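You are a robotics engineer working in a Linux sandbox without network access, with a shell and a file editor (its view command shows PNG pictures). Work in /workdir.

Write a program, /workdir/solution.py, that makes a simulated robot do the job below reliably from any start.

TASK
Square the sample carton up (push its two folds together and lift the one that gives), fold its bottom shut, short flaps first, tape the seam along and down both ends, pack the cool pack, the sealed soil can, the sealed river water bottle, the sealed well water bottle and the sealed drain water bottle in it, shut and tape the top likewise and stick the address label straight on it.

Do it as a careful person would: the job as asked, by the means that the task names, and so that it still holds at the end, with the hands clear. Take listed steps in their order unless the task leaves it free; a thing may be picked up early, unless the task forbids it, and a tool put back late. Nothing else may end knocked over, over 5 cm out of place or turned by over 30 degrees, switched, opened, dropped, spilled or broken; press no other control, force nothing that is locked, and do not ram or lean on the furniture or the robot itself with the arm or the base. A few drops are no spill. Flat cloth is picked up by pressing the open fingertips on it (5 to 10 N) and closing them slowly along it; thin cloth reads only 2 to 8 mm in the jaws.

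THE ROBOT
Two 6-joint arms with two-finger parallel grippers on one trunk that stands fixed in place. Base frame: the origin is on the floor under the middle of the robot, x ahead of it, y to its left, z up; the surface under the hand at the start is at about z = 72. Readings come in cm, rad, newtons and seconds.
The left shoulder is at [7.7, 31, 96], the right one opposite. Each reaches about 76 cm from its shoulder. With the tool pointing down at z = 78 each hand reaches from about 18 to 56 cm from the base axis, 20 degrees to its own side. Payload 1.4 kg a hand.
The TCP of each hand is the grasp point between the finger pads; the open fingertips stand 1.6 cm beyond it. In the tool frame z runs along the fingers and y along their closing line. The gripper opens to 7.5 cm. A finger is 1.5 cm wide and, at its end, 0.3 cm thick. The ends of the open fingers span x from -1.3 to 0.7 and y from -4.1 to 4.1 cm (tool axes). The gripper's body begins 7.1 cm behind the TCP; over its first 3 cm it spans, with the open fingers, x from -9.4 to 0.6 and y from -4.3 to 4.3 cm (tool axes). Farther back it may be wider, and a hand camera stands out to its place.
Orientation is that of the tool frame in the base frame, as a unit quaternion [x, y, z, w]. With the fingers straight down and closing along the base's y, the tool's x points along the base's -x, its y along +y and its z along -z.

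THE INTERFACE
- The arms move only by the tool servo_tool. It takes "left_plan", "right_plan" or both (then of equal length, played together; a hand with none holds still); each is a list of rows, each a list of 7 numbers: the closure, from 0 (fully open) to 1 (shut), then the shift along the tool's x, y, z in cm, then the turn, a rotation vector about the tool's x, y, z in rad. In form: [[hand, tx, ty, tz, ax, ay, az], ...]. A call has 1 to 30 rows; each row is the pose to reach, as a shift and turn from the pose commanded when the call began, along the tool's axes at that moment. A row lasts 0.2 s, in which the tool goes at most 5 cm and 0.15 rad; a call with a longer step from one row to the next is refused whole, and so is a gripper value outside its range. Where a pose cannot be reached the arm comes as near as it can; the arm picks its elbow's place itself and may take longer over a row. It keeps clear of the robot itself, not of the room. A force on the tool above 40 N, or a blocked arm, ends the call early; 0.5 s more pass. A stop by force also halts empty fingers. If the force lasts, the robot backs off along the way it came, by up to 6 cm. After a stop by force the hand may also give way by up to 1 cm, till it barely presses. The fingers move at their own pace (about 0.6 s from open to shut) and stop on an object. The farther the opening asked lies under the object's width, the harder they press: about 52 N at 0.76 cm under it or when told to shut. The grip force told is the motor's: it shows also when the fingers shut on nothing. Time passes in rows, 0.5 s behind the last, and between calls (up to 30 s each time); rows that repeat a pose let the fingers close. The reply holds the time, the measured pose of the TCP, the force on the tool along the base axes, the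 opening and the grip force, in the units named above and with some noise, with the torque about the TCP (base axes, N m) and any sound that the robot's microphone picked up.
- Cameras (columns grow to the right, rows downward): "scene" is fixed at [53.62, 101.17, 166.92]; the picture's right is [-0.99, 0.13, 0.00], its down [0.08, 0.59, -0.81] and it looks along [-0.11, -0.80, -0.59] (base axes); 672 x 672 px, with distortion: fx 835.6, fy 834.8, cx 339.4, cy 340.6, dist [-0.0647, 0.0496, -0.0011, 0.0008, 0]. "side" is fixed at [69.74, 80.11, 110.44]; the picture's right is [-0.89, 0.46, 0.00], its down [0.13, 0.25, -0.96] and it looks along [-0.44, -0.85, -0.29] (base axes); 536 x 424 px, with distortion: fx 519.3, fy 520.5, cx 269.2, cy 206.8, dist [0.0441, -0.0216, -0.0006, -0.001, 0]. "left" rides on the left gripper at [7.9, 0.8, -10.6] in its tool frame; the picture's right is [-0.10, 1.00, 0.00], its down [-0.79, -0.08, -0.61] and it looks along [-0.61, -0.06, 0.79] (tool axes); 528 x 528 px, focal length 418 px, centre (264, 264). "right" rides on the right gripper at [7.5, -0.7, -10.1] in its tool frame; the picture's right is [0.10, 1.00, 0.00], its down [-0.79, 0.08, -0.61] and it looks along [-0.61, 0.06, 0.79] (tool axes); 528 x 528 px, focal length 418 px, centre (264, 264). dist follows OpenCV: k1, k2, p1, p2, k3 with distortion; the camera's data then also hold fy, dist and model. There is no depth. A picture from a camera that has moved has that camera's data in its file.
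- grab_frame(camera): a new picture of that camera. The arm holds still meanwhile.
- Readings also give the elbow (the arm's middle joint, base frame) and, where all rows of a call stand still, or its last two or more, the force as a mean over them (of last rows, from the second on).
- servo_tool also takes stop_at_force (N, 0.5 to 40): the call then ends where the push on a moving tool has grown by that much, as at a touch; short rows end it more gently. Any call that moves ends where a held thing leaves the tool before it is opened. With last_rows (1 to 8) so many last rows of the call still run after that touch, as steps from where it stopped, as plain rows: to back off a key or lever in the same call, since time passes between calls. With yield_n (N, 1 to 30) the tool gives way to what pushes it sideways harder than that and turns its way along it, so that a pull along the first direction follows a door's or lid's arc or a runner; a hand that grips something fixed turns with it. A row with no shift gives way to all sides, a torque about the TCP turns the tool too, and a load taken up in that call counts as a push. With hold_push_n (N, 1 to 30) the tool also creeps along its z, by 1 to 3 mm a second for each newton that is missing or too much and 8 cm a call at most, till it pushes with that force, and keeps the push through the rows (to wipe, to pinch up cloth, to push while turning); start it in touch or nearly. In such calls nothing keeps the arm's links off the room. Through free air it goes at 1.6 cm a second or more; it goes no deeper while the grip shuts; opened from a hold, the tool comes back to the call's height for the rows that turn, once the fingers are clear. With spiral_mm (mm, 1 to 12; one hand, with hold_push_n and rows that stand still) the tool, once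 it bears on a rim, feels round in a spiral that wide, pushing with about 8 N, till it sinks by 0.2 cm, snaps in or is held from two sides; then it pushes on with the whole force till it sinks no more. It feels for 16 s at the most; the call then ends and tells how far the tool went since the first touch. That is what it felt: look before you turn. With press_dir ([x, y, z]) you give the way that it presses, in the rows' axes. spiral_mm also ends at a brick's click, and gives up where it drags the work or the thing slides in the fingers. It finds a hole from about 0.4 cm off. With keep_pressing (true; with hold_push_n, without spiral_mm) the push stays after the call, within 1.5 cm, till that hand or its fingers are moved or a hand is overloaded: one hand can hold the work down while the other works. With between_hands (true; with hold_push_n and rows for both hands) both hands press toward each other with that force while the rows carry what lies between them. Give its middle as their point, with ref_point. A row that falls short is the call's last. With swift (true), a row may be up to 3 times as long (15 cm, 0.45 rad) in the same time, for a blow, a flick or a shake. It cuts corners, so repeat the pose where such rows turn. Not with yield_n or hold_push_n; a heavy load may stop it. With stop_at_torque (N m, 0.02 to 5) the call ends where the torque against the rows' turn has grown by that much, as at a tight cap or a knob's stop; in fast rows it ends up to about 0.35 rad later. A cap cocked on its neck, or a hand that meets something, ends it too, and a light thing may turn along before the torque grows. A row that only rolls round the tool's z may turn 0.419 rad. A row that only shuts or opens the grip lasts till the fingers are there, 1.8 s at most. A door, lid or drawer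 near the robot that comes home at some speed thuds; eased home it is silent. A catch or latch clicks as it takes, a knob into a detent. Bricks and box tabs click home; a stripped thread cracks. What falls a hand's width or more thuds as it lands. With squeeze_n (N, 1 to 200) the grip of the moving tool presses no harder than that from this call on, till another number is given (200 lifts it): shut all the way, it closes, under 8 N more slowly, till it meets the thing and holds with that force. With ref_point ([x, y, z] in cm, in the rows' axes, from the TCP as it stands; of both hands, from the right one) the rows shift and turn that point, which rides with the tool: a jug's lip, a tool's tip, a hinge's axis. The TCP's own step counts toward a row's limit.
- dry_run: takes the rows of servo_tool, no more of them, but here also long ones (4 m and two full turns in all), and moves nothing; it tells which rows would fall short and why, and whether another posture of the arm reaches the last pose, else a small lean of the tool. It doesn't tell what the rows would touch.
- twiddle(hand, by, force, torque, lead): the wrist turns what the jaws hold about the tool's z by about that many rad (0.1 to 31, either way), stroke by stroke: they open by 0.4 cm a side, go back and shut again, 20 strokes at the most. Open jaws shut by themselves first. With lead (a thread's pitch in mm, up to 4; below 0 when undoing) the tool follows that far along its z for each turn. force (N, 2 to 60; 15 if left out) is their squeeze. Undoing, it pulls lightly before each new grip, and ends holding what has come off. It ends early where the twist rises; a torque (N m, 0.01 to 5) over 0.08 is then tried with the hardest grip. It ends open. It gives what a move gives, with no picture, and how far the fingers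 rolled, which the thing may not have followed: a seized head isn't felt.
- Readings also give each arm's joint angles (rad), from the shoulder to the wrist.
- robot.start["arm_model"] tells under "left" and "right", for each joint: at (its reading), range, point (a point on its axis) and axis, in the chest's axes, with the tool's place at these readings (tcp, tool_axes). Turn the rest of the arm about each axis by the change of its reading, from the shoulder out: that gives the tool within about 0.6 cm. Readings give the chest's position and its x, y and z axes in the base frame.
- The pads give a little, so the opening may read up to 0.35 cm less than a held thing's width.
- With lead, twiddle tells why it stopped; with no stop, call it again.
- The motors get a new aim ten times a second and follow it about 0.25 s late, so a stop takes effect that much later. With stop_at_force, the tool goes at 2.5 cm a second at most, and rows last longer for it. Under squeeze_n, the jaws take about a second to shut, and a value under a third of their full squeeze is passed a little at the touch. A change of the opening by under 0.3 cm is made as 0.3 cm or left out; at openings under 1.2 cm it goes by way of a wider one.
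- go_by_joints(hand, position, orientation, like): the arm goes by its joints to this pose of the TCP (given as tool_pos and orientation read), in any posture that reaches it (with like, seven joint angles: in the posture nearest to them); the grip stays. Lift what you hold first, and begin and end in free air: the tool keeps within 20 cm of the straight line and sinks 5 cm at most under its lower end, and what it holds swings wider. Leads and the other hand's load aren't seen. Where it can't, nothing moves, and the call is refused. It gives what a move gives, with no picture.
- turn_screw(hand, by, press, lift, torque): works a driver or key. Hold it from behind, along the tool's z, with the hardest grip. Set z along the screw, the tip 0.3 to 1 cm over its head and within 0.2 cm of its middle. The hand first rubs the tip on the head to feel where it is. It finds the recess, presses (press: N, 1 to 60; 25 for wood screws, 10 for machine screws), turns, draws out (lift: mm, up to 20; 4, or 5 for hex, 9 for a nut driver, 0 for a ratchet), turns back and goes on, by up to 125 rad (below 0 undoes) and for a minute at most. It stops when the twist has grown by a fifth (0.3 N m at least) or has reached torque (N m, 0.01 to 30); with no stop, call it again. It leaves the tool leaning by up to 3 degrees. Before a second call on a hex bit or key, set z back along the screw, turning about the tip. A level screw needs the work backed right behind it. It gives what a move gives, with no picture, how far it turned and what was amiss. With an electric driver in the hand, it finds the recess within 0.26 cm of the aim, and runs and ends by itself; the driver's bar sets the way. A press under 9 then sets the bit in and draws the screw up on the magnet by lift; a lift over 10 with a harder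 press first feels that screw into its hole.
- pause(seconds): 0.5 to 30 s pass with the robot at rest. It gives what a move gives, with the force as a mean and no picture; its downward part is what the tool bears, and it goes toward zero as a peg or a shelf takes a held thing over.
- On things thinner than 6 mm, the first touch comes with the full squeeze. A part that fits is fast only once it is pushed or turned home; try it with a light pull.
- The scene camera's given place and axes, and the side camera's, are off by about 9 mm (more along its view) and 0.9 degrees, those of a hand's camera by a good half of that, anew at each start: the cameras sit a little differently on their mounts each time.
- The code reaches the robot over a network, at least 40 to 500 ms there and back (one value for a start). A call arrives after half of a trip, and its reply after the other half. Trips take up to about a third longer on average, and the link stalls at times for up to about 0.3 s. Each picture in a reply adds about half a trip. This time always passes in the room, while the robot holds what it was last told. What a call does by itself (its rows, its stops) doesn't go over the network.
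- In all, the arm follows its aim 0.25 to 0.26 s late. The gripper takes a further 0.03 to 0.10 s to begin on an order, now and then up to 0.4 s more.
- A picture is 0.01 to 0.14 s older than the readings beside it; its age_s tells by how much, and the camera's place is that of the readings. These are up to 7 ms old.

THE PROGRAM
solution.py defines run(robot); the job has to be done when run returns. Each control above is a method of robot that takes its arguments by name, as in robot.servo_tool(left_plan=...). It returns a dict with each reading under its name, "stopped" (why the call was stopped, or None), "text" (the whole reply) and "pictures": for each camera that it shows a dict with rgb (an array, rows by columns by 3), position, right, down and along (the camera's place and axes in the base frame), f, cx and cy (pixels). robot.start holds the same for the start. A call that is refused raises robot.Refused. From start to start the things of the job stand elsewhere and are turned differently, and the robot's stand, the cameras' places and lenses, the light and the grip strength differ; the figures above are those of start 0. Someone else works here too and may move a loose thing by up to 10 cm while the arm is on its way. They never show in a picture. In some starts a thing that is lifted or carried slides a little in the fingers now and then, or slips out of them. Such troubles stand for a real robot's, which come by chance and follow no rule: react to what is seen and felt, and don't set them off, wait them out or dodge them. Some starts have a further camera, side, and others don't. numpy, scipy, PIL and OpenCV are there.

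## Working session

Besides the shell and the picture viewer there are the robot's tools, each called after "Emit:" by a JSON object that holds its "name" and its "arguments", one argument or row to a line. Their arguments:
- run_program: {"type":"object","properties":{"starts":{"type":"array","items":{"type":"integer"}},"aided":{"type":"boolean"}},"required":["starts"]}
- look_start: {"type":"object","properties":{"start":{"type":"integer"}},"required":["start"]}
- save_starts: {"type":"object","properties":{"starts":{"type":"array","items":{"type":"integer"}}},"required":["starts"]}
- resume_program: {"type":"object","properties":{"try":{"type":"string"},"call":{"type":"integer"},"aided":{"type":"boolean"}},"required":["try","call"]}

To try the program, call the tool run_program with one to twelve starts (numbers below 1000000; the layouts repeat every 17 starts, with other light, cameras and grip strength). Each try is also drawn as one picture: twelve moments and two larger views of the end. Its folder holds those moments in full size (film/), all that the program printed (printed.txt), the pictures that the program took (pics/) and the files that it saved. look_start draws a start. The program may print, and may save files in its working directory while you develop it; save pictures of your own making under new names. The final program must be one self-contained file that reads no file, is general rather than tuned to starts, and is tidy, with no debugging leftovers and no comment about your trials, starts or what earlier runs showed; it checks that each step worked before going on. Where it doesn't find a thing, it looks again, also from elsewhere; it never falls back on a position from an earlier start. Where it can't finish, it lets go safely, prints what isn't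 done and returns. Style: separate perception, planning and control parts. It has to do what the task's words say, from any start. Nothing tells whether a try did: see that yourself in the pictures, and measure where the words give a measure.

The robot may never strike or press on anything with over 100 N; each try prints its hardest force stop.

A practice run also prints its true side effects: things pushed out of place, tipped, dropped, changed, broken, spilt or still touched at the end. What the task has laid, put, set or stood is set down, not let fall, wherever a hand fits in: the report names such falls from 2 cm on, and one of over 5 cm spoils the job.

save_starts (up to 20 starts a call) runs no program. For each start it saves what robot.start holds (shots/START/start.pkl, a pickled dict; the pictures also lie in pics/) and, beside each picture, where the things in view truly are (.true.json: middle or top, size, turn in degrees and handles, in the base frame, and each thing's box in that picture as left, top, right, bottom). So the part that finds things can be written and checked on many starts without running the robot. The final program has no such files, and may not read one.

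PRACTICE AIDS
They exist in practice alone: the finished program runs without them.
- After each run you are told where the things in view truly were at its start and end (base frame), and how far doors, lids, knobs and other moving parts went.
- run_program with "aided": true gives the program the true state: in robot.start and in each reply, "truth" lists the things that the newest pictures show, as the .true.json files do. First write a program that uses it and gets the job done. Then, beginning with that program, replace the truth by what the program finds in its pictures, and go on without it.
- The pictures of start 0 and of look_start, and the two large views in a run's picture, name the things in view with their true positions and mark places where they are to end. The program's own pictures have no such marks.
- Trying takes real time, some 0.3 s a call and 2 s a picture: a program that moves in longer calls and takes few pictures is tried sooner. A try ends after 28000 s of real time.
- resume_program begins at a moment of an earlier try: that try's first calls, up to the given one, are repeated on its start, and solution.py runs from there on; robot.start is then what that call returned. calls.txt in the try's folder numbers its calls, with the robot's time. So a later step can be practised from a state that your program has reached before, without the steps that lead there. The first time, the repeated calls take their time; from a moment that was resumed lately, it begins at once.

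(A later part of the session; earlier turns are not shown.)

```bash
cd /workdir; cat src/g_layout.py | sed -n 1,232p
```

```text
# ---- where to work

DRIFT = -1.5, 0.9                        # how far squaring up pushes the carton, along u and v
FOOTPRINT = patch((-12, 12), (-8.4, 8.4), 3.0, 2.6)
BERTH = 2.0                              # the further room that the moving carton gets from the items


def as_spheres(points, radius=0.0):
    return np.c_[points, np.full(len(points), radius)]


def room_for(spheres, solids):
    return float(clearance(spheres[:, :3], spheres[:, 3], solids))


def in_the_way(world, zone):
    return [item for item in world.items if room_for(zone, item.solids()) < 1.1]


def all_but_flap(box, side):
    return [panel for index, panel in enumerate(box.panels()) if index != 2 * SIDES.index(side) + 1]


def box_steps(box):
    """The motions at a standing box, each with what it has to keep clear of."""
    steps = [(motion, {}) for motion in (SKI_ON, *ROLL_LONG.values(), *SHUT_LONG.values())]
    steps += [(TAPE_SEAM, {'held': HELD_GUN.spheres})]
    for hand in HANDS:
        steps += [(FOLD_SHORT[hand], {'work': all_but_flap(box, END[hand])}), (BACK_WALL[hand], {'work': box.panels()})]
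    return steps


def plan_holding(world, arms, work):
    """Where both hands can hold the tube square, near the work place, and how much room they have there."""
    box, fixtures = Box(HOME, 90), world.fixtures()
    swings = grid((0, -8, -16, -24, -32), (0, -3))
    places = [work.moved(shift - HALF_LENGTH, yaw=swing).moved(HALF_LENGTH) for swing, shift in swings]
    feet = np.array([place.world(FOOTPRINT) for place in places])
    rooms = np.min([world.table.inset(feet).min(-1) + 1, clearance(feet, 0.0, fixtures)]
                   + [motion.rate(arms[motion.hand], box, fixtures, places)[1]
                      for motion in (*HOLD_SQUARE.values(), FOLD_SHORT[LEFT])], 0)
    best = (np.minimum(rooms, 2.5) + swings @ [0.03, 0.08]).argmax()
    return places[best], rooms[best]


def room_to_pin(arms, box, solids):
    """The room for the hand that pins the box while the other one tapes it."""
    (style,), (room,) = PIN_DOWN.rate(arms[LEFT], box, solids, other=taping_spheres(arms[RIGHT], box))
    pressing = {LEFT: PIN_DOWN.way(box, *style)[1].pushing(-16 * Z), RIGHT: roller_at(box, -END_U, 1, -3 * Z)}
    left, right = (arms[hand].spheres(arms[hand].pressing(pressing[hand])) for hand in HANDS)
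    return min(room, separation(left, RADII, right, RADII) - 1)


def plan_work(world, arms):
    """Places for folding and taping, best first, each with its merit and the spheres it needs free."""
    fixtures, floor = world.fixtures(), patch((-12.5, 12.5), (-12.5, 9), 3.0, 2.6)
    places = [Place(*numbers) for numbers in grid(np.arange(38, 55, 2), np.arange(-28, 1, 2), (-45, -52, -60))]
    places = [place for place in places if world.table.inset(place.world(floor)).min() > 0
              and clearance(place.world(floor), 0.0, fixtures) > 1.5]
    box, rooms = Box(HOME, 90), np.full(len(places), 3.0)
    turning = [(motion, {'work': swing_of(box)}) for motion in TURN_OVER.values()]
    for subject, steps in ((box.upright(), [(REACH_IN, {})] + box_steps(box.upright())),
                           (box, box_steps(box) + turning),
                           ((after_swing(HOME), box.upright()), [(RAISE_BOX[RIGHT], {})])):
        for motion, conditions in steps:
            taping = motion is TAPE_SEAM                            # the gun is then in the hand
            solids = world.solids(world.carton, *world.items, *[world.gun] * taping)
            if places:
                ease_there = motion.rate(arms[motion.hand], subject, solids, places, **conditions)[1]
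                rooms = np.minimum(rooms, ease_there + 1.0 * taping)
                places, rooms = list(itertools.compress(places, rooms > -1)), rooms[rooms > -1]
    rooms = np.minimum(rooms, [min(room_to_pin(arms, taped, fixtures) for taped in (box.at(at), box.at(at).upright()))
                               for at in places])
    plans = []
    for place, room in zip(places, rooms):
        near = [beside for other, beside in zip(places, rooms) if other.yaw == place.yaw and other.distance(place) < 2.5]
        holding, room_there = plan_holding(world, arms, place)
        room = min(room_there, 0.6 * room + 0.4 * np.mean((near + [-1] * 4)[:5]))   # the box is never quite in place
        zone = np.vstack([as_spheres(place.world(floor), BERTH), as_spheres(holding.world(FOOTPRINT), BERTH),
                          TURN_OVER[LEFT].sweep(box.at(place), (0, 22, 0)),
                          TURN_OVER[RIGHT].sweep(box.at(place), (50, 45, 30))])
        plans.append((min(room, 2) + 0.2 * room - 0.3 * len(in_the_way(world, zone)), place, zone))
    return sorted(plans, key=lambda plan: -plan[0])


def plan_last_place(world, arms):
    """The nearest place for the finished box that leaves room to put the gun back."""
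    box = world.carton
    shifts = grid(np.arange(-8, 9, 2), np.arange(-8, 17, 2), (0,))
    places, solids = [Place(*numbers) for numbers in box.place.numbers + shifts], world.solids(box)
    feet = np.array([place.world(FOOTPRINT) for place in places])
    rooms = np.min([clearance(feet, 0.0, world.gun.solids(world.gun_home)) - 1, clearance(feet, 0.0, solids) - 1,
                    world.table.inset(feet).min(-1)]
                   + [motion.rate(arms[motion.hand], box.at(HOME), solids, places)[1] for motion in BACK_WALL.values()], 0)
    return places[(np.minimum(rooms, 2) - norm(shifts) / 12).argmax()]


def slide_path(world, goal):
    """Places for the flat carton on its way to a goal, or None."""
    start, outline = world.carton.place.moved(8), border((-19.6, 19.6), (-FLAT_SIDE, FLAT_SIDE), 0.6)
    end, best = goal.moved(8), (0.1, None)
    for early, bulge in itertools.product((1, 2, 0.5), (ZERO, 5 * start.v, -5 * start.v, -5 * start.u)):
        middles = [Place(*(start.toward(end, share).origin + 4 * share * (1 - share) * bulge)[:2],
                         start.toward(end, share ** early).yaw) for share in np.linspace(0, 1, 9)]
        rooms = clearance(np.array([middle.world(outline) for middle in middles]), 0.0, world.fixtures() + TRUNK)
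        room = min(1.5, (rooms + np.linspace(1, 0, 9) ** 4)[1:].min())
        if room > best[0] + 0.2 and world.table.inset(np.array([middle.origin for middle in middles])).min() > 5:
            best = room, [middle.moved(-8) for middle in middles]
    return best[1]


def plan_slide(world, arms, places, solids):
    """The ways of two fingertips, far apart, that press on the flat carton and lead it through these places."""
    spots = grid(np.arange(-9, 27, 7), (-10.5, 0, 10.5), [1.0])
    tips, styles = np.stack([place.world(spots) for place in places], 1), grid((0, 30, -30), (70, 55, 88, 104), (0, 60, -60))
    spot, rooms, rots, spheres = np.arange(len(spots)).repeat(3), {}, {}, {}
    for hand, arm in arms.items():
        head, dip, roll = styles.T[:, None, :, None]
        rot = aim(bearing(tips - arm.base)[:, None] + head, dip, roll)
        room = ease(arm, (tips[:, None] - rot @ TIP)[:, :, ::2], rot[:, :, ::2], 0, solids).min(-1)
        merit = np.minimum(room, 3) - np.linspace(0, 0.3, len(styles))
        style = (merit.reshape(len(spots), 3, -1).argmax(-1) + np.arange(3) * len(styles) // 3).ravel()
        rots[hand], rooms[hand] = rot[spot, style], np.minimum(room[spot, style], world.table.inset(tips).min(1)[spot])
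        spheres[hand] = arm.spheres(arm.solve(tips[spot] - rots[hand] @ TIP, rots[hand])[0][:, ::4])
    room, span = np.minimum(rooms[LEFT][:, None], rooms[RIGHT]), norm(spots[spot][:, None] - spots[spot])
    left, right = np.nonzero((room > 0.3) & (span > 12))
    room = np.minimum(room[left, right], separation(spheres[LEFT][left], WIDE_RADII, spheres[RIGHT][right], WIDE_RADII).min(-1) - 2)
    if not np.any(room > 0.3):
        return None
    best = np.where(room > 0.3, np.minimum(room, 2.5) + np.minimum(span[left, right], 26) / 6, 0).argmax()
    return {hand: [Target.tip(tip, rot, 0) for tip, rot in zip(tips[spot[index]], rots[hand][index])]
            for hand, index in ((LEFT, left[best]), (RIGHT, right[best]))}


def tube_sweep(lying, standing):
    """Points of the tube on its way from lying to standing."""
    corners = lying.place.local(np.vstack(lying.pieces())) - FLAT_SIDE * Y
    corners = np.vstack([corners, (corners[:, None] + corners[::5]).reshape(-1, 3)[::7] / 2])
    stages = [(lying, 0, 0), (lying, 24, 0)] + carry_stages(lying, standing)
    points = np.vstack([box.place.world(corners @ spin(0, math.radians(tilt)) + FLAT_SIDE * Y) + height * Z
                        for box, tilt, height in stages + [(stages[-1][0], 90, 0)]])
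    return np.maximum(points, [-np.inf, -np.inf, TABLE_Z + 2])


def plan_raising(arms, lying, place, solids):
    """How to stand the lying tube up at a place: the room, the hand, its style and the standing tube."""
    best = (-np.inf,)
    for twist in (0, -15, 12, -30):
        standing = Box(place.moved(yaw=twist), lying.shear)
        room = min(3, clearance(tube_sweep(lying, standing), 0.0, solids + TRUNK) + 1,
                   *(Motion(hand, lambda box: [pinch_end(box, hand).opened(5).backed(off) for off in (0, PINCH_HOVER)])
                     .rate(arms[hand], standing, solids)[1][0] for hand in HANDS))
        for hand in HANDS:
            (style,), (ease_of_arm,) = RAISE_BOX[hand].rate(arms[hand], (lying, standing), solids)
            if min(room, ease_of_arm) > best[0] + 0.2:
                best = min(room, ease_of_arm), hand, style, standing
    return best


def raising_zone(lying, hand, style, standing, berth=BERTH):
    return np.vstack([as_spheres(tube_sweep(lying, standing), berth), FORK_FLAP[hand].sweep(lying, style)])


def plan_squaring(world, arms, work, zone):
    """The place for squaring the carton up, with its merit and all spheres that have to be free."""
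    fixtures, sheet = world.fixtures(), patch(FLAT_ENDS, (-FLAT_SIDE, FLAT_SIDE), 0.6, 3.0)
    tips = np.array([[FLAT_ENDS[0] - 3, 0, 0], [FLAT_ENDS[1] + 3, 0, 0], [0, FLAT_SIDE, 0]])
    for step in (1, 0.5):                                           # where places are scarce, they are sought closer
        places = [world.carton.place] + [Place(*numbers).moved(-8) for numbers in grid(
            np.arange(28, 54, 1.5 * step), np.arange(-32, 16, 2 * step), np.arange(-135, -44, 6 * step))]
        places = [place for place in places if world.table.inset(place.world(tips)).min() > 2
                  and world.table.inset(place.world(sheet)).min() > -6 and place.world(sheet)[:, 0].min() > 16.5
                  and clearance(place.world(sheet), 0.0, fixtures) > 0.8]
        if len(places) > 200:
            break
    if not places:
        return None
    ratings = [motion.rate(arms[motion.hand], HOME, fixtures, places) for motion in (STOP_FOLD, LIFT_FOLD)]
    rooms = np.minimum(np.minimum(ratings[0][1], ratings[1][1]), np.maximum(
        *(FORK_FLAP[hand].rate(arms[hand], Box(HOME.moved(*DRIFT), TUBE_SHEAR, True), fixtures, places)[1] for hand in HANDS)))

    def merit(place, room, spheres):
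        return (min(room, 2) + 0.2 * min(room, 3) - 0.4 * len(in_the_way(world, spheres))
                - place.distance(work) / 60 + 0.4 * (place is world.carton.place))

    plans = []
    for index in np.flatnonzero(rooms > -0.6):
        place = places[index]
        spheres = np.vstack([zone, as_spheres(place.moved(*DRIFT).world(sheet), BERTH), STOP_FOLD.sweep(place, ratings[0][0][index]),
                             LIFT_FOLD.sweep(place, ratings[1][0][index])])
        plans.append((merit(place, rooms[index], spheres), place, rooms[index], spheres))
    best, (holding, _) = None, plan_holding(world, arms, work)
    for bound, place, room, spheres in sorted(plans, key=lambda plan: -plan[0])[:40]:
        if best and best[0] >= bound:
            break
        lying = Box(place.moved(*DRIFT), TUBE_SHEAR, True)
        raising, hand, style, standing = plan_raising(arms, lying, holding, fixtures)
        path = slide_path(world, place) if raising > -0.6 else None
        if path and plan_slide(world, arms, path[:5], fixtures) and plan_slide(world, arms, path[4:], fixtures):
            spheres = np.vstack([spheres, raising_zone(lying, hand, style, standing),
                                 *(as_spheres(stop.world(sheet), BERTH / 2) for stop in path[1:])])
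            if not best or merit(place, min(room, raising), spheres) > best[0]:
                best = merit(place, min(room, raising), spheres), place, spheres
    return best


def plan_layout(world, arms):
    """Where to square up, where to work, and the spheres that the items have to be clear of."""
    tried, best = [], None
    for merit, work, zone in plan_work(world, arms):
        if len(tried) < (2 if best else 6) and all(work.distance(other) > 4 for other in tried):
            tried.append(work)
            squaring = plan_squaring(world, arms, work, zone)
            if squaring and (not best or merit + squaring[0] > best[0]):
                best = merit + squaring[0], squaring[1], work, squaring[2]
    if not best:
        raise Setback('no room to work in')
    return best[1:]




def plan_labelling(world, arms):
    """The dip at the feeder and the hold on the label that leave the most room, there and at the box."""
    box, feeder = world.carton, world.feeder

    def way(_, dip, hold):
        return peel_label(feeder.place, dip, *hold) + lay_label(box, *hold)

    motion = Motion(LEFT, way, (28, 20, 36), LABEL_HOLDS, awkward=lambda dip, hold: hold[0] != 0)
    (style,), (room,) = motion.rate(arms[LEFT], None, world.solids(box, feeder), work=box.solids() + feeder.solids())
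    return style, room
```

```bash
cd /workdir; grep -h -B1 "take_item:2699" runs/142*/log.txt runs/141*/log.txt | grep "descend\|take_item" | grep -v 2699 | awk '{split($5,a,","); print a[3]}' | sort -n | uniq -c | tr '\n' ';'; echo; grep -h -B1 "Trying again" runs/14[12]*/log.txt | grep -v "^--" | grep -v "cool pack is not in" | cut -c1-150 | grep -v " g2.[34] $" | head -30; grep -n "scores\|residual" src/*.py | cut -c1-140; awk 'length>120 {print FILENAME": "FNR": "length}' src/*.py | tr '\n' ' '
```

```text
      1 -0.5;      1 -0.4;      1 -0.3;      3 -0.2;     22 -0.1;     15 -0.0;     14 0.0;     35 0.1;     28 0.2;     25 0.3;      2 0.4;      2 0.5;      2 0.6;      1 0.7;      1 1.7;
#373 take_item:2652 R 62,-28,73 e0.0,0.3,-0.0 a0 g0.0 
#465 take_item:2656 R 44,-40,87 e-0.0,-0.2,-0.3 a1 g0.0 STOP stopped in row 7 (right hand): the held thing left the tool; the commanded pose is now th
Trying again: stopped in row 7 (right hand): the held thing left the tool; the commanded pose is now the measured one
#521 take_item:2656 L 50,23,87 e-0.0,0.1,-1.7 a1 g0.0 STOP stopped in row 6 (left hand): the held thing left the tool; the commanded pose is now the 
Trying again: stopped in row 6 (left hand): the held thing left the tool; the commanded pose is now the measured one
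#585 set_item:2663 R 39,-7,98 e-4.0,16.5,-10.0 a108 g0.0 STOP stopped in row 7 (right hand): the held thing left the tool; the commanded pose is now t
Trying again: stopped in row 7 (right hand): the held thing left the tool; the commanded pose is now the measured one
#676 take_item:2656 L 31,45,87 e0.0,-0.0,-0.2 a0 g0.0 STOP stopped in row 6 (left hand): the held thing left the tool; the commanded pose is now the 
Trying again: stopped in row 6 (left hand): the held thing left the tool; the commanded pose is now the measured one
#387 take_item:2652 R 65,-22,73 e-0.3,-0.1,-0.3 a1 g0.0 
#68 take_item:2699 L 32,7,73 e-0.2,0.2,-0.4 a1 g0.0 
#72 take_item:2699 L 53,-3,78 e-0.1,0.3,-0.4 a1 g0.0 
Trying again: the river water bottle is not in the fingers
#466 take_item:2703 R 32,8,82 e-0.0,0.1,0.1 a1 g0.0 STOP stopped in row 7 (right hand): the held thing left the tool; the commanded pose is now the
Trying again: stopped in row 7 (right hand): the held thing left the tool; the commanded pose is now the measured one
#417 take_item:2703 L 66,8,82 e0.2,-0.2,-0.0 a1 g0.0 STOP stopped in row 7 (left hand): the held thing left the tool; the commanded pose is now the 
Trying again: stopped in row 7 (left hand): the held thing left the tool; the commanded pose is now the measured one
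#447 take_item:2703 R 42,3,82 e0.1,0.0,-0.2 a1 g0.0 STOP stopped in row 7 (right hand): the held thing left the tool; the commanded pose is now the
Trying again: stopped in row 7 (right hand): the held thing left the tool; the commanded pose is now the measured one
src/j_worker.py:20:        self.scores = {}
src/j_worker.py:133:        self.residual = calibrate(self.eyes, pictures, sightings + self.sight_all(landmarks, pictures[-1:]))
src/j_worker.py:163:            self.scores[thing.name] = score, quality
src/j_worker.py:203:                self.scores[thing.name] = score, quality
src/j_worker.py:226:        self.scores[thing.name] = anywhere, here
src/j_worker.py:236:            self.scores['box'] = quality, len(pictures)
src/j_worker.py:260:        self.scores['box'] = seen.numbers - box.numbers
src/b_things.py: 172: 122 src/c_control.py: 99: 124 src/d_perception.py: 176: 126 src/d_perception.py: 357: 124 src/d_perception.py: 375: 122 src/f_motions.py: 79: 126 src/f_motions.py: 88: 121 src/f_motions.py: 119: 125 src/f_motions.py: 362: 129 src/g_layout.py: 76: 121 src/g_layout.py: 94: 123 src/g_layout.py: 115: 125 src/g_layout.py: 127: 132 src/g_layout.py: 180: 127 src/g_layout.py: 189: 133 src/h_items.py: 19: 123 src/h_items.py: 64: 123 src/h_items.py: 74: 121 src/h_items.py: 76: 127 src/h_items.py: 85: 124 src/h_items.py: 139: 121 src/j_worker.py: 53: 121 src/j_worker.py: 179: 121 src/j_worker.py: 214: 128 src/k_items.py: 30: 124 src/m_fold.py: 106: 121 src/m_fold.py: 163: 123 src/n_tape.py: 84: 122 src/n_tape.py: 98: 122 src/o_turn.py: 78: 128 
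```

```bash
cd /workdir; cat dev/devrun.py | head -150; cat dev/todo.py
```

```text
"""dev harness: logging, checkpoints, truth. dev/todo.py: RESUME=(try,call) or None; main(job)"""
import sys,os,glob,pickle,shutil,traceback,time
import sol
from sol import *
np.set_printoptions(precision=1,suppress=True,linewidth=200)
class Done(BaseException): pass
class S: n=0; truth={}; last={}; job=None; free=[]; pics=False; watch=False; shown={}; at=np.zeros(5)
short=lambda n:n.replace('sample ','').replace('sealed ','').replace('red ','').replace('carton leaflet','leaflet')
def note(r):
    if 'truth' in r: S.last={short(x['name']):x for x in r['truth']}; S.truth.update(S.last)
f=lambda v,n=1:','.join(f'{x:.{n}f}' for x in v)
def where():
    fr=[x for x in traceback.extract_stack() if x.filename.endswith(('sol.py','todo.py')) and x.name not in ('call','send','play','move','follow','grip','take','relax','settle','travel','main','<lambda>')]
    return f'{fr[-1].name}:{fr[-1].lineno}' if fr else 'todo'
_call,_send=Hands.call,Hands.send
def call(s,name,**k):
    S.n+=1; r=_call(s,name,**k); note(r); S.reply=r
    if name=='go_by_joints': print(f'#{S.n} anchor',k['hand'],s.lag(k['hand']),r['stopped'],r['text'][:0])
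    if name=='grab_frame' and S.pics: print(f'#{S.n} pic',k['camera'],where())
    return r
def send(s,rows,opt):
    err=''
    try: _send(s,rows,opt)
    except Stopped as e: err='STOP '+str(e)[:90]; raise
    finally:
        out=[]
        for h,(_,_,g) in rows[-1].items():
            p=s.pose(h); out.append(f"{h[0].upper()} {f(g.point(),0)} e{f(p.point()-g.point())} a{np.degrees(norm(to_rotvec(p.rot@g.rot.T))):.0f} g{s.gap(h):.1f}"+(f' F{f(g.wrench[:3],0)}' if g.wrench.any() else ''))
            if not g.wrench.any() and not s.loads[h].weight and not err: S.free.append((h,s.arms[h].solve(*s.command[h])[0],s.read_joints(h),s.drag[h].copy(),where()))
            if h==RIGHT and s.loads[h].weight>3 and isinstance(S.job.world.carton,Box): b=S.job.world.carton; out.append('roller '+f(b.place.local(p.point(HELD_ROLLER))-b.top*Z)+roller_truth(b))
        x=[l[:110] for l in S.reply['text'].split('\n') if not l.startswith(('t:','stops so far','stopped in','left_','right_','chest','left joints allow','right joints allow','head pan'))]
        print(f'#{S.n}',where(),' | '.join(out),err,*x)
        if S.watch and 'carton' in S.last: flaps(True)
Hands.call,Hands.send=call,send
_take=Packer.take_item
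def take_item(s,c): print('carry',c.item.name,c.hand,c.dip,c.shift,round(c.pick_head),c.foot,c.set_head,round(c.merit,1),c.final); return _take(s,c)
Packer.take_item=take_item
mark=lambda r:[r['t']/20,*r['left_tool_pos'],*r['right_tool_pos'],*r['left_orientation'],*r['right_orientation']]
def lookup(r):
    best=(9e9,)
    for p in sorted(glob.glob('/workdir/runs/*/state/index.txt')):
        for l in open(p):
            n,*m=map(float,l.split()); d=norm(np.array(m)-mark(r))
            if d<best[0]+.002: best=d,p.replace('index.txt',f'{int(n)}.pkl'),int(n)
    print('resume',best); assert best[0]<6,best; return best[1:]
def checkpoint(tag=''):
    os.makedirs('state',exist_ok=True); h=S.job.hands; r,h.robot=h.robot,None; h.reading={k:v for k,v in h.reading.items() if k!='pictures'}
    pickle.dump((S.job.__dict__,S.truth,S.last),open(f'state/{S.n}.pkl','wb')); h.robot=r
    open('state/index.txt','a').write(' '.join(map(str,[S.n,*mark(h.reading)]))+'\n'); print(f'== checkpoint {S.n} {tag} t={h.reading["t"]:.0f}')
def snap(cam='scene'): S.job.hands.call('grab_frame',camera=cam)
def say(*a): print(*a); print(*a,file=S.out)
def off(thing):
    x=S.truth.get(thing.name)
    if x is None or thing.place is None: return np.full(3,np.nan)
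    d=thing.place.numbers-[*x['centre'][:2],x['yaw']]; return np.r_[d[:2],wrap(d[2],thing.period) if thing.period else 0]
def flaps(news=False):
    c=S.truth['carton']; s=f"   T {c['centre']} yaw {c['yaw']:.0f} tilt {c['tilt']}{'' if 'carton' in S.last else ' (old)'} |"
    for k,x in sorted(S.last.items()):
        if 'now' in x and k.startswith('carton'):
            w=k.split()[1:]; key=w[0][0].upper()+w[1][0]
            if not news or abs(S.shown.get(key,0)-x['now'])>1.5: s+=' '+key+f"={x['now']:.0f}"; S.shown[key]=x['now']
    now=np.r_[c['centre'],c['yaw']/4,c['tilt']/4]
    if not news or not s.endswith('|') or norm(now-S.at)>.35: print(s); S.at=now
def upgrade(w):
    for t in [*w.things(),w.flat]:
        if isinstance(t,Thing): t.is_long=t.radius>12
    for b in w.bottles:
        if not isinstance(b,Bottle): p=b.place; b.__class__=Bottle; b.__init__(b.name,{'r':BLUE,'w':GREEN,'d':RED}[b.name[0]]); b.place=p
def run(robot):
    for n in ('todo','sol'): shutil.copy(f'/workdir/dev/{n}.py',f'{n}_copy.py')
    S.out=sys.stdout; sys.stdout=open('log.txt','w',buffering=1)
    import todo
    try:
        cls=getattr(sol,'Job',Worker)
        if robot.start.get('t',1)>0.01:
            p,n=lookup(robot.start); d,S.truth,S.last=pickle.load(open(p,'rb'))
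            S.job=cls.__new__(cls); S.job.__dict__.update(d); S.job.hands.robot=robot; S.n=n; upgrade(S.job.world); c=S.job.world.carton; S.job.hands.__dict__.setdefault('adrift',set()); vars(S.job.eyes).setdefault('greys',{k:np.array([.04,-.09,0]) for k in S.job.eyes.told_mounts}); S.job.__dict__.setdefault('last_seen',c if c is S.job.world.flat else c.at())
        else: S.job=cls(robot); note(robot.start)
        todo.main(S.job)
    except Done: pass
    except Exception:
        say('ABORT',''.join(traceback.format_exception(*sys.exc_info())[-3:])[-600:])
        try: snap()
        except Exception: pass
    finally:
        checkpoint('end'); pickle.dump(S.free,open('free.pkl','wb')); sys.stdout=S.out
def true_box(box):
    T=S.truth; c={k:np.array(T['carton'+k]['centre']) if 'carton'+k in S.last else None for k in ('',' back wall',' left wall',' right wall')}
    f,b,l,r=c.values(); yaw=T['carton']['yaw']
    if box.lying:
        sh=[x['now'] for k,x in S.last.items() if k in('carton left wall','carton right wall')]
        return np.array([*T['carton']['centre'][:2],yaw,sh[0] if sh else np.nan,0,0,0,0])
    mid=(f+b)/2 if f is not None and b is not None else (l+r)/2 if l is not None and r is not None else np.full(3,np.nan)
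    yaw=box.place.yaw+wrap(yaw-box.place.yaw,180); sh=[x['now'] for k,x in S.last.items() if k in('carton left wall','carton right wall')]
    s=(bearing(b-f)-yaw)%180 if f is not None and b is not None else np.nan
    end='bottom' if box.on_flaps else 'top'; names=('right','back','left','front') if box.on_flaps else ('right','front','left','back')
    return np.array([*mid[:2],yaw,s]+[S.last.get(f'carton {n} {end} flap',{}).get('now',np.nan) for n in names])
def boxerr(tag=''):
    b=S.job.world.carton; t=true_box(b); print('   box',tag,b.numbers,'err',b.numbers-t,S.job.scores.get('box'))

def roller_truth(b): return ''
from devrun import *
STOP=None
def things(j): print('   off',*[f'{t.name[:5]}{off(t)}' for t in j.world.things() if isinstance(t,Thing) and norm(np.nan_to_num(off(t))*[1,1,.2])>1.3])
_step,_fb,_find,_let=Job.take_step,Worker.find_box,Worker.find,Job.let_go
def take_step(j,name,step):
    S.watch=2<=j.steps_done<=11 and j.steps_done!=8; t=time.process_time()
    ok=_step(j,name,step)
    if j.steps_done==0: print({k[:5]:np.round(v,2).tolist() for k,v in j.scores.items()},j.residual)
    if j.steps_done==1 and ok: print('F',j.flat_place.moved(8).numbers,'W',j.work.numbers,'gun',j.world.gun.place.numbers,j.world.gun_home.numbers)
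    if j.steps_done in (6,11) and ok: ends(j)
    if j.steps_done==12: print(j.hold)
    if j.steps_done==13: snap(); print(S.truth['address label'],j.world.carton.numbers)
    things(j); j.steps_done+=ok; checkpoint(f'{j.steps_done} {name} {"" if ok else "FAILED"} cpu={time.process_time()-t:.0f}'); j.steps_done-=ok
    if j.steps_done+1==STOP: raise Done
    return ok
def ends(j):
    b=j.world.carton; out=[]
    for hand,s in ((RIGHT,1),(LEFT,-1)):
        arm=j.arms[hand]; c=b.place.at(s*END_U,0,b.top-4); n=s*b.place.u
        q,seen,eyes=sample_views(arm,j.eyes.mount(hand),c[None],(18,30),j.world.solids(),j.hands.spheres(OTHER[hand]),3000)
        x,y,_=np.moveaxis(image_points(arm,j.eyes.mount(hand),q,c[None]),-1,0)
        sc=unit(eyes-c)@n-3*((abs(x[:,0])>.4)|(y[:,0]<-.4)|(y[:,0]>-.1))
        j.travel(hand,q[sc.argmax()],FULL_GAP); p=j.eyes.take(hand); rgb=S.reply['pictures'][hand]['rgb']; j.park(hand)
        vv,hh=np.meshgrid(np.arange(-9,9,.05),np.arange(1,-11,-.05)); P=b.place.world(np.dstack([0*vv+s*END_U,s*vv,b.top+hh]))
        px=p.project(P); px=(px[0] if isinstance(px,tuple) else px).astype(np.float32)
        im=cv2.remap(np.ascontiguousarray(rgb[...,::-1]),px[...,0],px[...,1],cv2.INTER_LINEAR)
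        for d in range(0,11): cv2.line(im,(0,20+20*d),(25 if d%5==0 else 12,20+20*d),(0,255,255),1)
        out.append(im)
    cv2.imwrite(f'ends{j.steps_done+1}.png',np.hstack(out))
def find_box(j,*a,**k):
    try: return _fb(j,*a,**k)
    finally:
        try: boxerr()
        except Exception as e: print('   box ?',e)
def find(j,t,*a,**k):
    try: return _find(j,t,*a,**k)
    finally: print('   find',t.name,t.place.numbers,'err',off(t),np.round(j.scores.get(t.name,0),2).tolist())
_check=Worker.check_things
def check_things(j):
    before={t.name:t.place for t in j.world.loose()}; _check(j)
    for t in j.world.loose():
        if t.place.distance(before[t.name])>1: print('MOVED',t.name,t.place.numbers-before[t.name].numbers,getattr(t,'lying',''))
Worker.check_things=check_things
def let_go(j): snap(); return _let(j)
Job.take_step,Worker.find_box,Worker.find,Job.let_go=take_step,find_box,find,let_go
def main(j):
    w=j.world
    if os.path.exists('/workdir/dev/once.py'): exec(open('/workdir/dev/once.py').read(),{**globals(),'j':j,'w':w,'hands':j.hands})
    j.run()
```

```bash
cd /workdir; cat src/j_worker.py
```

```text
# =====================================================================================================
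# The job
# =====================================================================================================

OVERVIEWS = {LEFT: [((35, 42, 124), (45, 42)), ((42, 25, 124), (58, 18)), ((36, 14, 124), (38, -2))],
             RIGHT: [((20, -60, 117), (12, -54)), ((38, -38, 124), (45, -40)), ((34, -18, 122), (32, -18))]}


class Worker:
    """The robot with its senses and its map of the table: travelling, looking and finding."""

    def __init__(self, robot):
        self.hands = Hands(robot)
        self.eyes = Eyes(self.hands)
        self.world = World()
        self.arms = self.hands.arms
        self.work = None                        # where the box is worked on
        self.zone = NO_SPHERES                  # the space that is to be kept free for that
        self.last_seen = self.world.flat        # the carton, as the cameras last showed it
        self.scores = {}

    # ---- travelling

    def travel(self, hand, goal, gap=None, without=()):
        """Take a hand round all obstacles to a target or a posture."""
        hands, arm, exact = self.hands, self.arms[hand], isinstance(goal, Target)
        if exact:
            goal, gap = goal if hands.loads[hand].weight else arm.within_reach(goal), goal.gap
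            goal, leeway = arm.solve(goal.pos, goal.rot)
            if leeway < -0.06:
                raise Setback('a pose is out of reach')
        now = hands.targets[hand]
        gap = now.gap if gap is None else gap
        solids, other, widest = self.world.solids(*without), hands.spheres(OTHER[hand]), max(gap, hands.gap(hand))
        route = plan_route(arm, arm.solve(now.pos, now.rot)[0], goal,
                           lambda q: room_left(arm, q, widest, solids, other=other, held=hands.loads[hand].spheres))
        hands.follow(hand, route, gap, 0.6 if hands.loads[hand].weight else 1.0)
        if not exact:
            hands.anchor(hand)
        if exact:
            hands.settle(hand)

    def park(self, *hands):
        for hand in hands:
            if np.abs(self.hands.joints(hand) - PARKED).max() > 0.1:
                self.travel(hand, PARKED)

    def approach(self, **targets):
        """Bring hands to their targets; an arm that stands in the way is parked first."""
        for hand, target in targets.items():
            arm = self.arms[hand]
            there = arm.spheres(arm.solve(target.pos, target.rot)[0], target.gap)
            if separation(there, WIDE_RADII, *self.hands.spheres(OTHER[hand])) < (8 if hand in list(targets)[:1] else 1):
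                self.park(OTHER[hand])
            self.travel(hand, target)

    def withdraw(self, hand):
        """Open a pinch and draw the hand back from whatever it touches; a load is only lifted clear."""
        hands, arm, loaded = self.hands, self.arms[hand], self.hands.loads[hand].weight
        if not loaded:
            with suppress(Stopped):
                hands.grip(hand, min(FULL_GAP, max(hands.targets[hand].gap, hands.gap(hand) + 1.6)))
        solids = self.world.solids(*[self.world.gun] * (loaded > 1), *self.world.items * (loaded > 0))
        for back, up in ((0 if loaded else 4.5, 0), (0, 6), (0, 6), (0, 6)):
            if room_left(arm, hands.joints(hand), hands.gap(hand), solids, held=hands.loads[hand].spheres) > 2.5:
                return
            goal = hands.targets[hand].backed(back).raised(up)
            if ease(arm, goal.pos[None], goal.rot[None], goal.gap, [], other=hands.spheres(OTHER[hand]))[0] > -1:
                with suppress(Setback):
                    hands.move(1.0, **{hand: goal})

    # ---- looking

    def overview(self, hand, eye, spot):
        """The easiest posture that puts a hand's camera at `eye`, looking at a spot on the table."""
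        arm, (offset, tilt) = self.arms[hand], self.eyes.mount(hand)
        line = np.array([*spot, TABLE_Z]) - eye
        rot = aim(bearing(line), np.degrees(np.arcsin(-unit(line)[2])), np.arange(0, 360, 10)) @ spin(0, -0.1) @ tilt.T
        pos = eye - rot @ offset
        q = arm.solve(pos, rot)[0]
        return q[(np.minimum(ease(arm, pos, rot, FULL_GAP, []), 4) - 0.3 * np.abs(q[:, 5])).argmax()]

    def look_at(self, hand, points, distances=(25, 38), without=(), unlike=()):
        """A picture from a viewpoint that shows as many of the points as may be, away from earlier ones."""
        arm, points = self.arms[hand], np.atleast_2d(points)
        for count, widening in ((1500, 1), (40000, (0.7, 1.3))):
            q, _, eyes = sample_views(arm, self.eyes.mount(hand), points.mean(0, keepdims=True),
                                      np.multiply(distances, widening), self.world.solids(),
                                      self.hands.spheres(OTHER[hand]), count)
            if len(q) > 7:
                break
        if not len(q):
            return None
        x, y, _ = np.moveaxis(image_points(arm, self.eyes.mount(hand), q, points), -1, 0)
        seen = (np.abs(x) < 0.6) & (y > -0.6) & (y < np.where(np.abs(x) < 0.2, 0.3, -0.1))
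        seen &= in_sight(eyes, points, self.world.solids(*without))
        score = (4 * seen.mean(1) + unit(eyes - points.mean(0))[:, 2]
                 - norm((q - self.hands.joints(hand)) * JOINT_SWEEP) / 80)
        for picture in unlike:
            score -= np.maximum(0, 1 - norm(eyes - picture.pos) / 20)
        self.travel(hand, q[score.argmax()], FULL_GAP)
        return self.eyes.take(hand)

    # ---- the first survey

    def survey(self):
        """Calibrate arms and cameras, and map the table."""
        world, pictures = self.world, []
        for views in zip(OVERVIEWS[LEFT], OVERVIEWS[RIGHT]):
            for hand, view in zip(HANDS, views):
                self.hands.follow(hand, [self.hands.joints(hand), self.overview(hand, *view)], FULL_GAP)
                pictures.append(self.eyes.take(hand))
        pictures.append(self.eyes.take('scene'))
        singles = [Survey([picture], (40, 0), 65) for picture in pictures]
        for bottle in world.bottles:
            bottle.place = consensus(bottle, singles)
        world.carton.place = Survey(pictures, (35, -5), 65).search(world.carton, np.arange(-195, -14, 6))[0]
        landmarks = [thing for thing in (world.carton, *world.bottles) if thing.place is not None]
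        sightings = self.sight_all(landmarks, pictures)
        calibrate(self.eyes, pictures, sightings)
        self.map_table(pictures)
        spots = np.vstack([world.carton.place.world(cuboid(FLAT_ENDS, (-FLAT_SIDE, FLAT_SIDE), (2,)))]
                          + [bottle.place.at(0, 0, 8.5) for bottle in world.bottles if bottle.place is not None])
        for hand in HANDS:
            self.park(OTHER[hand])
            for posture in calibration_views(self.arms[hand], self.eyes.mount(hand), spots, world.solids(),
                                             self.hands.spheres(OTHER[hand]), 6):
                self.travel(hand, posture)
                pictures.append(self.eyes.take(hand))
                sightings += self.sight_all(landmarks, pictures[-1:])
        self.park(RIGHT)
        pictures.append(self.eyes.take('scene'))
        self.residual = calibrate(self.eyes, pictures, sightings + self.sight_all(landmarks, pictures[-1:]))
        for hand in HANDS:
            self.hands.adopt(hand)
        for hand in (RIGHT, LEFT, None):
            doubtful = self.map_table(pictures)
            if not doubtful:
                return
            for thing in doubtful if hand else ():
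                picture = self.look_at(hand, self.outline_points(thing), (30, 45), (thing,), pictures)
                pictures += [picture] if picture else []
                self.park(hand)
        raise Setback(f'the {doubtful[0].name} is not to be seen')

    @staticmethod
    def sight_all(things, pictures):
        sightings = [(thing, picture, sight(thing, picture)) for thing in things for picture in pictures]
        return [sighting for sighting in sightings if sighting[2] is not None]

    def map_table(self, pictures):
        """Find the table and all things on it. Returns those that don't show clearly."""
        world, survey = self.world, Survey(pictures, (35, -5), 90)
        world.table = find_table(survey)
        facing = world.table.place.yaw - 90
        cells = np.dstack([survey.points, np.full(survey.points.shape[:2], TABLE_Z)])
        allowed = world.table.inset(cells) > 0
        turns = {world.leaflet: facing + np.arange(-12, 13, 4), world.carton: facing + np.arange(-90, 90, 5)}
        doubtful = []
        for thing in [world.leaflet, world.carton, world.feeder, world.gun, *world.bottles, *world.items[:2]]:
            place, score = survey.search(thing, turns.get(thing), allowed)
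            thing.place, quality = measure(thing, place, pictures)
            self.scores[thing.name] = score, quality
            doubtful += [thing] * (not is_clear(score, quality))
            for solid in thing.solids():
                allowed &= solid.distance(cells) > (5 if thing is world.gun else 0)
            if thing is world.gun:
                allowed &= ~under_beam(cells)
        return doubtful

    # ---- finding things again

    def search_near(self, thing, pictures, reach=15, turns=36):
        """Where the pictures show a thing that may have been shifted a little, and how clearly."""
        world, survey = self.world, Survey(pictures, thing.place.origin, reach + thing.radius)
        cells = np.dstack([survey.points, np.full(survey.points.shape[:2], TABLE_Z)])
        allowed = norm(cells - thing.place.origin) < reach
        allowed &= clearance(cells[..., None, :] + Z / 2, 0.0, world.solids(thing, world.carton, *world.items)) > 0
        return survey.search(thing, thing.place.yaw + np.arange(-turns, turns + 1, 4) if thing.period else None, allowed)

    def outline_points(self, thing):
        corners = np.vstack([solid.centre + (CORNERS * solid.half) @ solid.rot.T for solid in thing.solids()])
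        return corners[corners[:, 2] > min(TABLE_Z + 0.6, corners[:, 2].max()) - 0.1] + Z

    def views_of(self, thing, distances, hands=HANDS):
        """More and more pictures of a thing: yields all that were taken so far."""
        pictures = [self.eyes.take('scene')]
        for hand in sorted(hands, key=lambda hand: norm(self.arms[hand].base - thing.place.origin)) * 2:
            picture = self.look_at(hand, self.outline_points(thing), distances, (thing,), pictures)
            if picture:
                pictures.append(picture)
                yield pictures

    def find(self, thing, hands=HANDS):
        """Measure a thing anew; from more viewpoints, and further round, as long as it doesn't show clearly."""
        for pictures in self.views_of(thing, (20 + thing.radius / 2, 32 + thing.radius / 2), hands):
            for reach, turns in ((15, 36), (24, 180)):
                fits = []
                for form in thing.forms():
                    place, score = self.search_near(form, pictures, reach, turns if form is thing else 180)
                    fits.append((score, *measure(form, place, pictures), form))
                score, place, quality, form = max(fits, key=lambda fit: fit[0] + fit[2])
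                self.scores[thing.name] = score, quality
                if is_clear(score, quality):
                    vars(thing).update(vars(form), place=place)
                    return
        raise Setback(f'the {thing.name} is not to be seen')

    def check_things(self):
        """A glance from the scene camera, to follow whatever has been moved."""
        world, pictures = self.world, [self.eyes.take('scene')]
        for thing in world.loose():
            points = thing.place.world(thing.pattern[0][0])
            shown = in_sight(pictures[0].pos[None], points, world.solids(thing))[0] & (pictures[0].classes_at(points) != HIDDEN)
            if shown.mean() > 0.8 and self.search_near(thing, pictures, 2, 4)[1] < 0.3:
                place, score = self.search_near(thing, pictures)
                if score > 0.5:
                    thing.place = place
                with suppress(Setback):
                    self.find(thing)

    def confirm(self, thing, *hands):
        """From where the hands wait: make sure that a thing is still in its place, and measure it once more."""
        pictures = [self.eyes.take(name) for name in ('scene', *hands)]
        (_, anywhere), (_, here) = self.search_near(thing, pictures, 12, 20), self.search_near(thing, pictures, 2, 4)
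        self.scores[thing.name] = anywhere, here
        if anywhere > max(here + 0.15, 0.3):
            raise Setback(f'the {thing.name} is not where it was')
        return measure(thing, thing.place, pictures, 0.7)[0]

    def find_box(self, shear=6, flaps=10, hands=HANDS, or_else=()):
        """Measure the opened carton anew; its shear and its flaps may have changed by about so much."""
        world = self.world
        for pictures in self.views_of(world.carton, (36, 50), hands):
            box, quality = locate_box([world.carton, *or_else], pictures, [3, 3, 8, shear] + [flaps] * 4)
            self.scores['box'] = quality, len(pictures)
            if quality > 0.55:
                world.carton, self.last_seen = box, box.at()
                return box
        raise Setback('the carton is not to be seen as expected')

    def find_carton(self):
        """Find the carton after a setback: it may be as it was last seen, as it was to be, or in between."""
        world = self.world
        guesses = [Box(state.place, 4, lying=True) if state is world.flat else state
                   for state in (world.carton, self.last_seen)]
        world.carton, *others = guesses + [box.at(shear=40) for box in guesses if box.shear < 10]
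        if not world.carton.lying and max(box.angles[FAR_SIDE] for box in guesses) > 60:
            others += world.carton.sprung()
        box = self.find_box(15 if world.carton.on_flaps else 2, 3 if world.carton.lying else 15, or_else=others)
        if box.lying and box.shear < 9:
            world.carton = self.last_seen = world.flat
            world.flat.place = box.place
            self.find(world.flat)

    def confirm_box(self, *hands, flaps=0):
        """From where the hands wait: make sure that the carton is still in its place."""
        box = self.world.carton
        seen, _ = locate_box([box], [self.eyes.take(name) for name in ('scene', *hands)], [3, 3, 6, 0] + [flaps] * 4)
        self.scores['box'] = seen.numbers - box.numbers
        if seen.place.distance(box.place) > 1.8 or abs(seen.place.yaw - box.place.yaw) > 7:
            raise Setback('the carton is not where it was')
        return seen
```

```bash
cd /workdir; grep -n "\blay_label\b\|\btape_seam\b\|\bhold_square\b\|\bfold_short\b\|\bturn_over\b" src/*.py | cut -c1-170; awk 'length>120 {print FILENAME":"FNR":"$0}' src/*.py; cat dev/ed.py
```

```text
src/f_motions.py:163:def hold_square(hand):
src/f_motions.py:178:def fold_short(hand):
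src/f_motions.py:192:HOLD_SQUARE = {hand: Motion(hand, hold_square(hand)) for hand in HANDS}
src/f_motions.py:193:FOLD_SHORT = {hand: Motion(hand, fold_short(hand), (0, 20, 40, 55, 70), (0, 30, -30, 60, -60)) for hand in HANDS}
src/f_motions.py:301:def tape_seam(box):
src/f_motions.py:309:    return swept_by(arm, [target.opened(HANDLE_WIDTH) for target in tape_seam(box)[2:]], HELD_GUN.spheres)
src/f_motions.py:316:TAPE_SEAM = Motion(RIGHT, tape_seam)
src/f_motions.py:335:def turn_over(hand):
src/f_motions.py:345:TURN_OVER = {hand: Motion(hand, turn_over(hand), (0, 20, 35, 50, 65), (22, 30, 45, 55), (0, 30, 60, 90, -60))
src/f_motions.py:371:def lay_label(box, *hold):
src/g_layout.py:228:        return peel_label(feeder.place, dip, *hold) + lay_label(box, *hold)
src/l_erect.py:149:    def hold_square(self):
src/m_fold.py:47:    def fold_short(self, hand, holder):
src/m_fold.py:66:        self.fold_short(hand, way[1])
src/m_fold.py:71:        self.hold_square()
src/m_fold.py:74:        self.fold_short(LEFT, pinch_end(box, RIGHT))
src/n_tape.py:174:    def tape_seam(self):
src/n_tape.py:210:            self.tape_seam()
src/o_turn.py:48:    def turn_over(self):
src/p_label.py:45:    def lay_label(self):
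src/p_label.py:48:        above, high, low, out = lay_label(box, *hold)
src/p_label.py:69:            self.lay_label()
src/z_job.py:20:                ('turn the box over', self.turn_over),
src/b_things.py:172:               (np.vstack([ring(*ROLLER[:2], (2.6,), 4.0)[[0, 6, 7]], ring(*ROLL[:2], (7.0,), 4.0)[1:4]]), {TABLE, PALE})]
src/c_control.py:99:                self.call('go_by_joints', hand=hand, position=pos.tolist(), like=list(self.reading[hand + '_joint angles']),
src/d_perception.py:176:            weights = np.float32([unit(picture.pos - points)[..., 2] ** 4 for picture in self.pictures]) * (classes != HIDDEN)
src/d_perception.py:357:    lines = (solid.centre + grid(range(-7, 8), range(-8, 9), solid.half[2:])[:, [1, 0, 2]] @ solid.rot.T).reshape(15, -1, 3)
src/d_perception.py:375:    votes = [cv2.resize(vote, tuple(np.array(vote.shape[::-1]) // scale), interpolation=cv2.INTER_AREA) for vote in votes]
src/f_motions.py:79:LIFT_FOLD = Motion(RIGHT, lift_fold, (46, 52, 60, 66), (15, 0, 30, 42, 55, 68), awkward=lambda dip, head: max(dip, head) > 54)
src/f_motions.py:88:    """The hand at the flap while the tube is tipped up about its far end; the flap's edge lies over the lower finger."""
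src/f_motions.py:119:    return [(lying.at(lying.place.toward(goal, share).moved(v=-back)), tilt, height) for share, back, tilt, height in stages]
src/f_motions.py:362:    return [grip.backed(4).opened(3), grip.opened(3)] + [grip.shifted(up * Z - back * along.u) for back, up in ((9, 7), (8, 14))]
src/g_layout.py:76:        near = [beside for other, beside in zip(places, rooms) if other.yaw == place.yaw and other.distance(place) < 2.5]
src/g_layout.py:94:                   + [motion.rate(arms[motion.hand], box.at(HOME), solids, places)[1] for motion in BACK_WALL.values()], 0)
src/g_layout.py:115:    tips, styles = np.stack([place.world(spots) for place in places], 1), grid((0, 30, -30), (70, 55, 88, 104), (0, 60, -60))
src/g_layout.py:127:    room = np.minimum(room[left, right], separation(spheres[LEFT][left], WIDE_RADII, spheres[RIGHT][right], WIDE_RADII).min(-1) - 2)
src/g_layout.py:180:        *(FORK_FLAP[hand].rate(arms[hand], Box(HOME.moved(*DRIFT), TUBE_SHEAR, True), fixtures, places)[1] for hand in HANDS)))
src/g_layout.py:189:        spheres = np.vstack([zone, as_spheres(place.moved(*DRIFT).world(sheet), BERTH), STOP_FOLD.sweep(place, ratings[0][0][index]),
src/h_items.py:19:    return Target.tip(foot + (item.grip_height + PAD[2]) * lean[:, 2], lean @ aim(head, dip), item.width + GRIP_SLACK, PAD)
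src/h_items.py:64:    rooms = {hand: np.min([rate_grips(arms, hand, item, feet[order], HEADS, solids, able=free[order, :, None], shift=shift)
src/h_items.py:74:    feet, heads = [box.place.at(u, v, BOARD * 2 + height)], box.place.yaw + np.arange(0, 360, 180 if item.period else 15)
src/h_items.py:76:    rooms = {hand: rate_grips(arms, hand, item, feet, heads, world.solids(item, box), work, DIPS > 70, lean) for hand in HANDS}
src/h_items.py:85:        self.pick_head, self.pick_yaw, self.foot, self.set_head, self.lean = pick_head, item.place.yaw, foot, set_head, lean
src/h_items.py:139:    spots.rooms = {hand: np.minimum(rooms, onward[..., None]) + 0.1 * (rooms - 2) for hand, rooms in spots.rooms.items()}
src/j_worker.py:53:            if separation(there, WIDE_RADII, *self.hands.spheres(OTHER[hand])) < (8 if hand in list(targets)[:1] else 1):
src/j_worker.py:179:        return survey.search(thing, thing.place.yaw + np.arange(-turns, turns + 1, 4) if thing.period else None, allowed)
src/j_worker.py:214:            shown = in_sight(pictures[0].pos[None], points, world.solids(thing))[0] & (pictures[0].classes_at(points) != HIDDEN)
src/k_items.py:30:        way = [end.raised(19).shifted(inward), end.raised(10).shifted(inward), end.raised(5)] if in_box else [end.raised(9)]
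src/m_fold.py:106:            moment = np.interp(angle - rest, (0, 15, 30), (0.1, 0.33, 0.38)) * np.cross(Z, heading(box.place.yaw + side))
src/m_fold.py:163:            hand: [on(hand, rest + share * (89 - rest), force) for share, force in stops] for hand, rest in rests.items()})
src/n_tape.py:84:        self.world.gun.place = Place(*pose.point(in_hand(GUN_GRIP, ZERO))[:2], bearing((pose.rot @ GUN_GRIP.rot.T)[:, 0]))
src/n_tape.py:98:        """Lead the roller through (u, height, force) stops, steering it along its line. Returns its true u and height."""
src/o_turn.py:78:            hands.move(0.5, 2, **clamp(goal, 1, self.SQUEEZE, 0.3 * weight * unit(goal.place.origin - box.place.origin + 1e-6)))
import glob
def sub(p,a,b,n=1):
    p=glob.glob(f'/workdir/src/{p}*.py')[0] if '/' not in p else p; s=open(p).read(); assert a in s,(p,a); assert n==0 or s.count(a)==n,(p,a,s.count(a)); open(p,'w').write(s.replace(a,b))
def between(p,a,b,new):
    p=glob.glob(f'/workdir/src/{p}*.py')[0] if '/' not in p else p; s=open(p).read(); i=s.index(a); j=s.index(b,i+1) if b else len(s); open(p,'w').write(s[:i]+new+s[j:])
```

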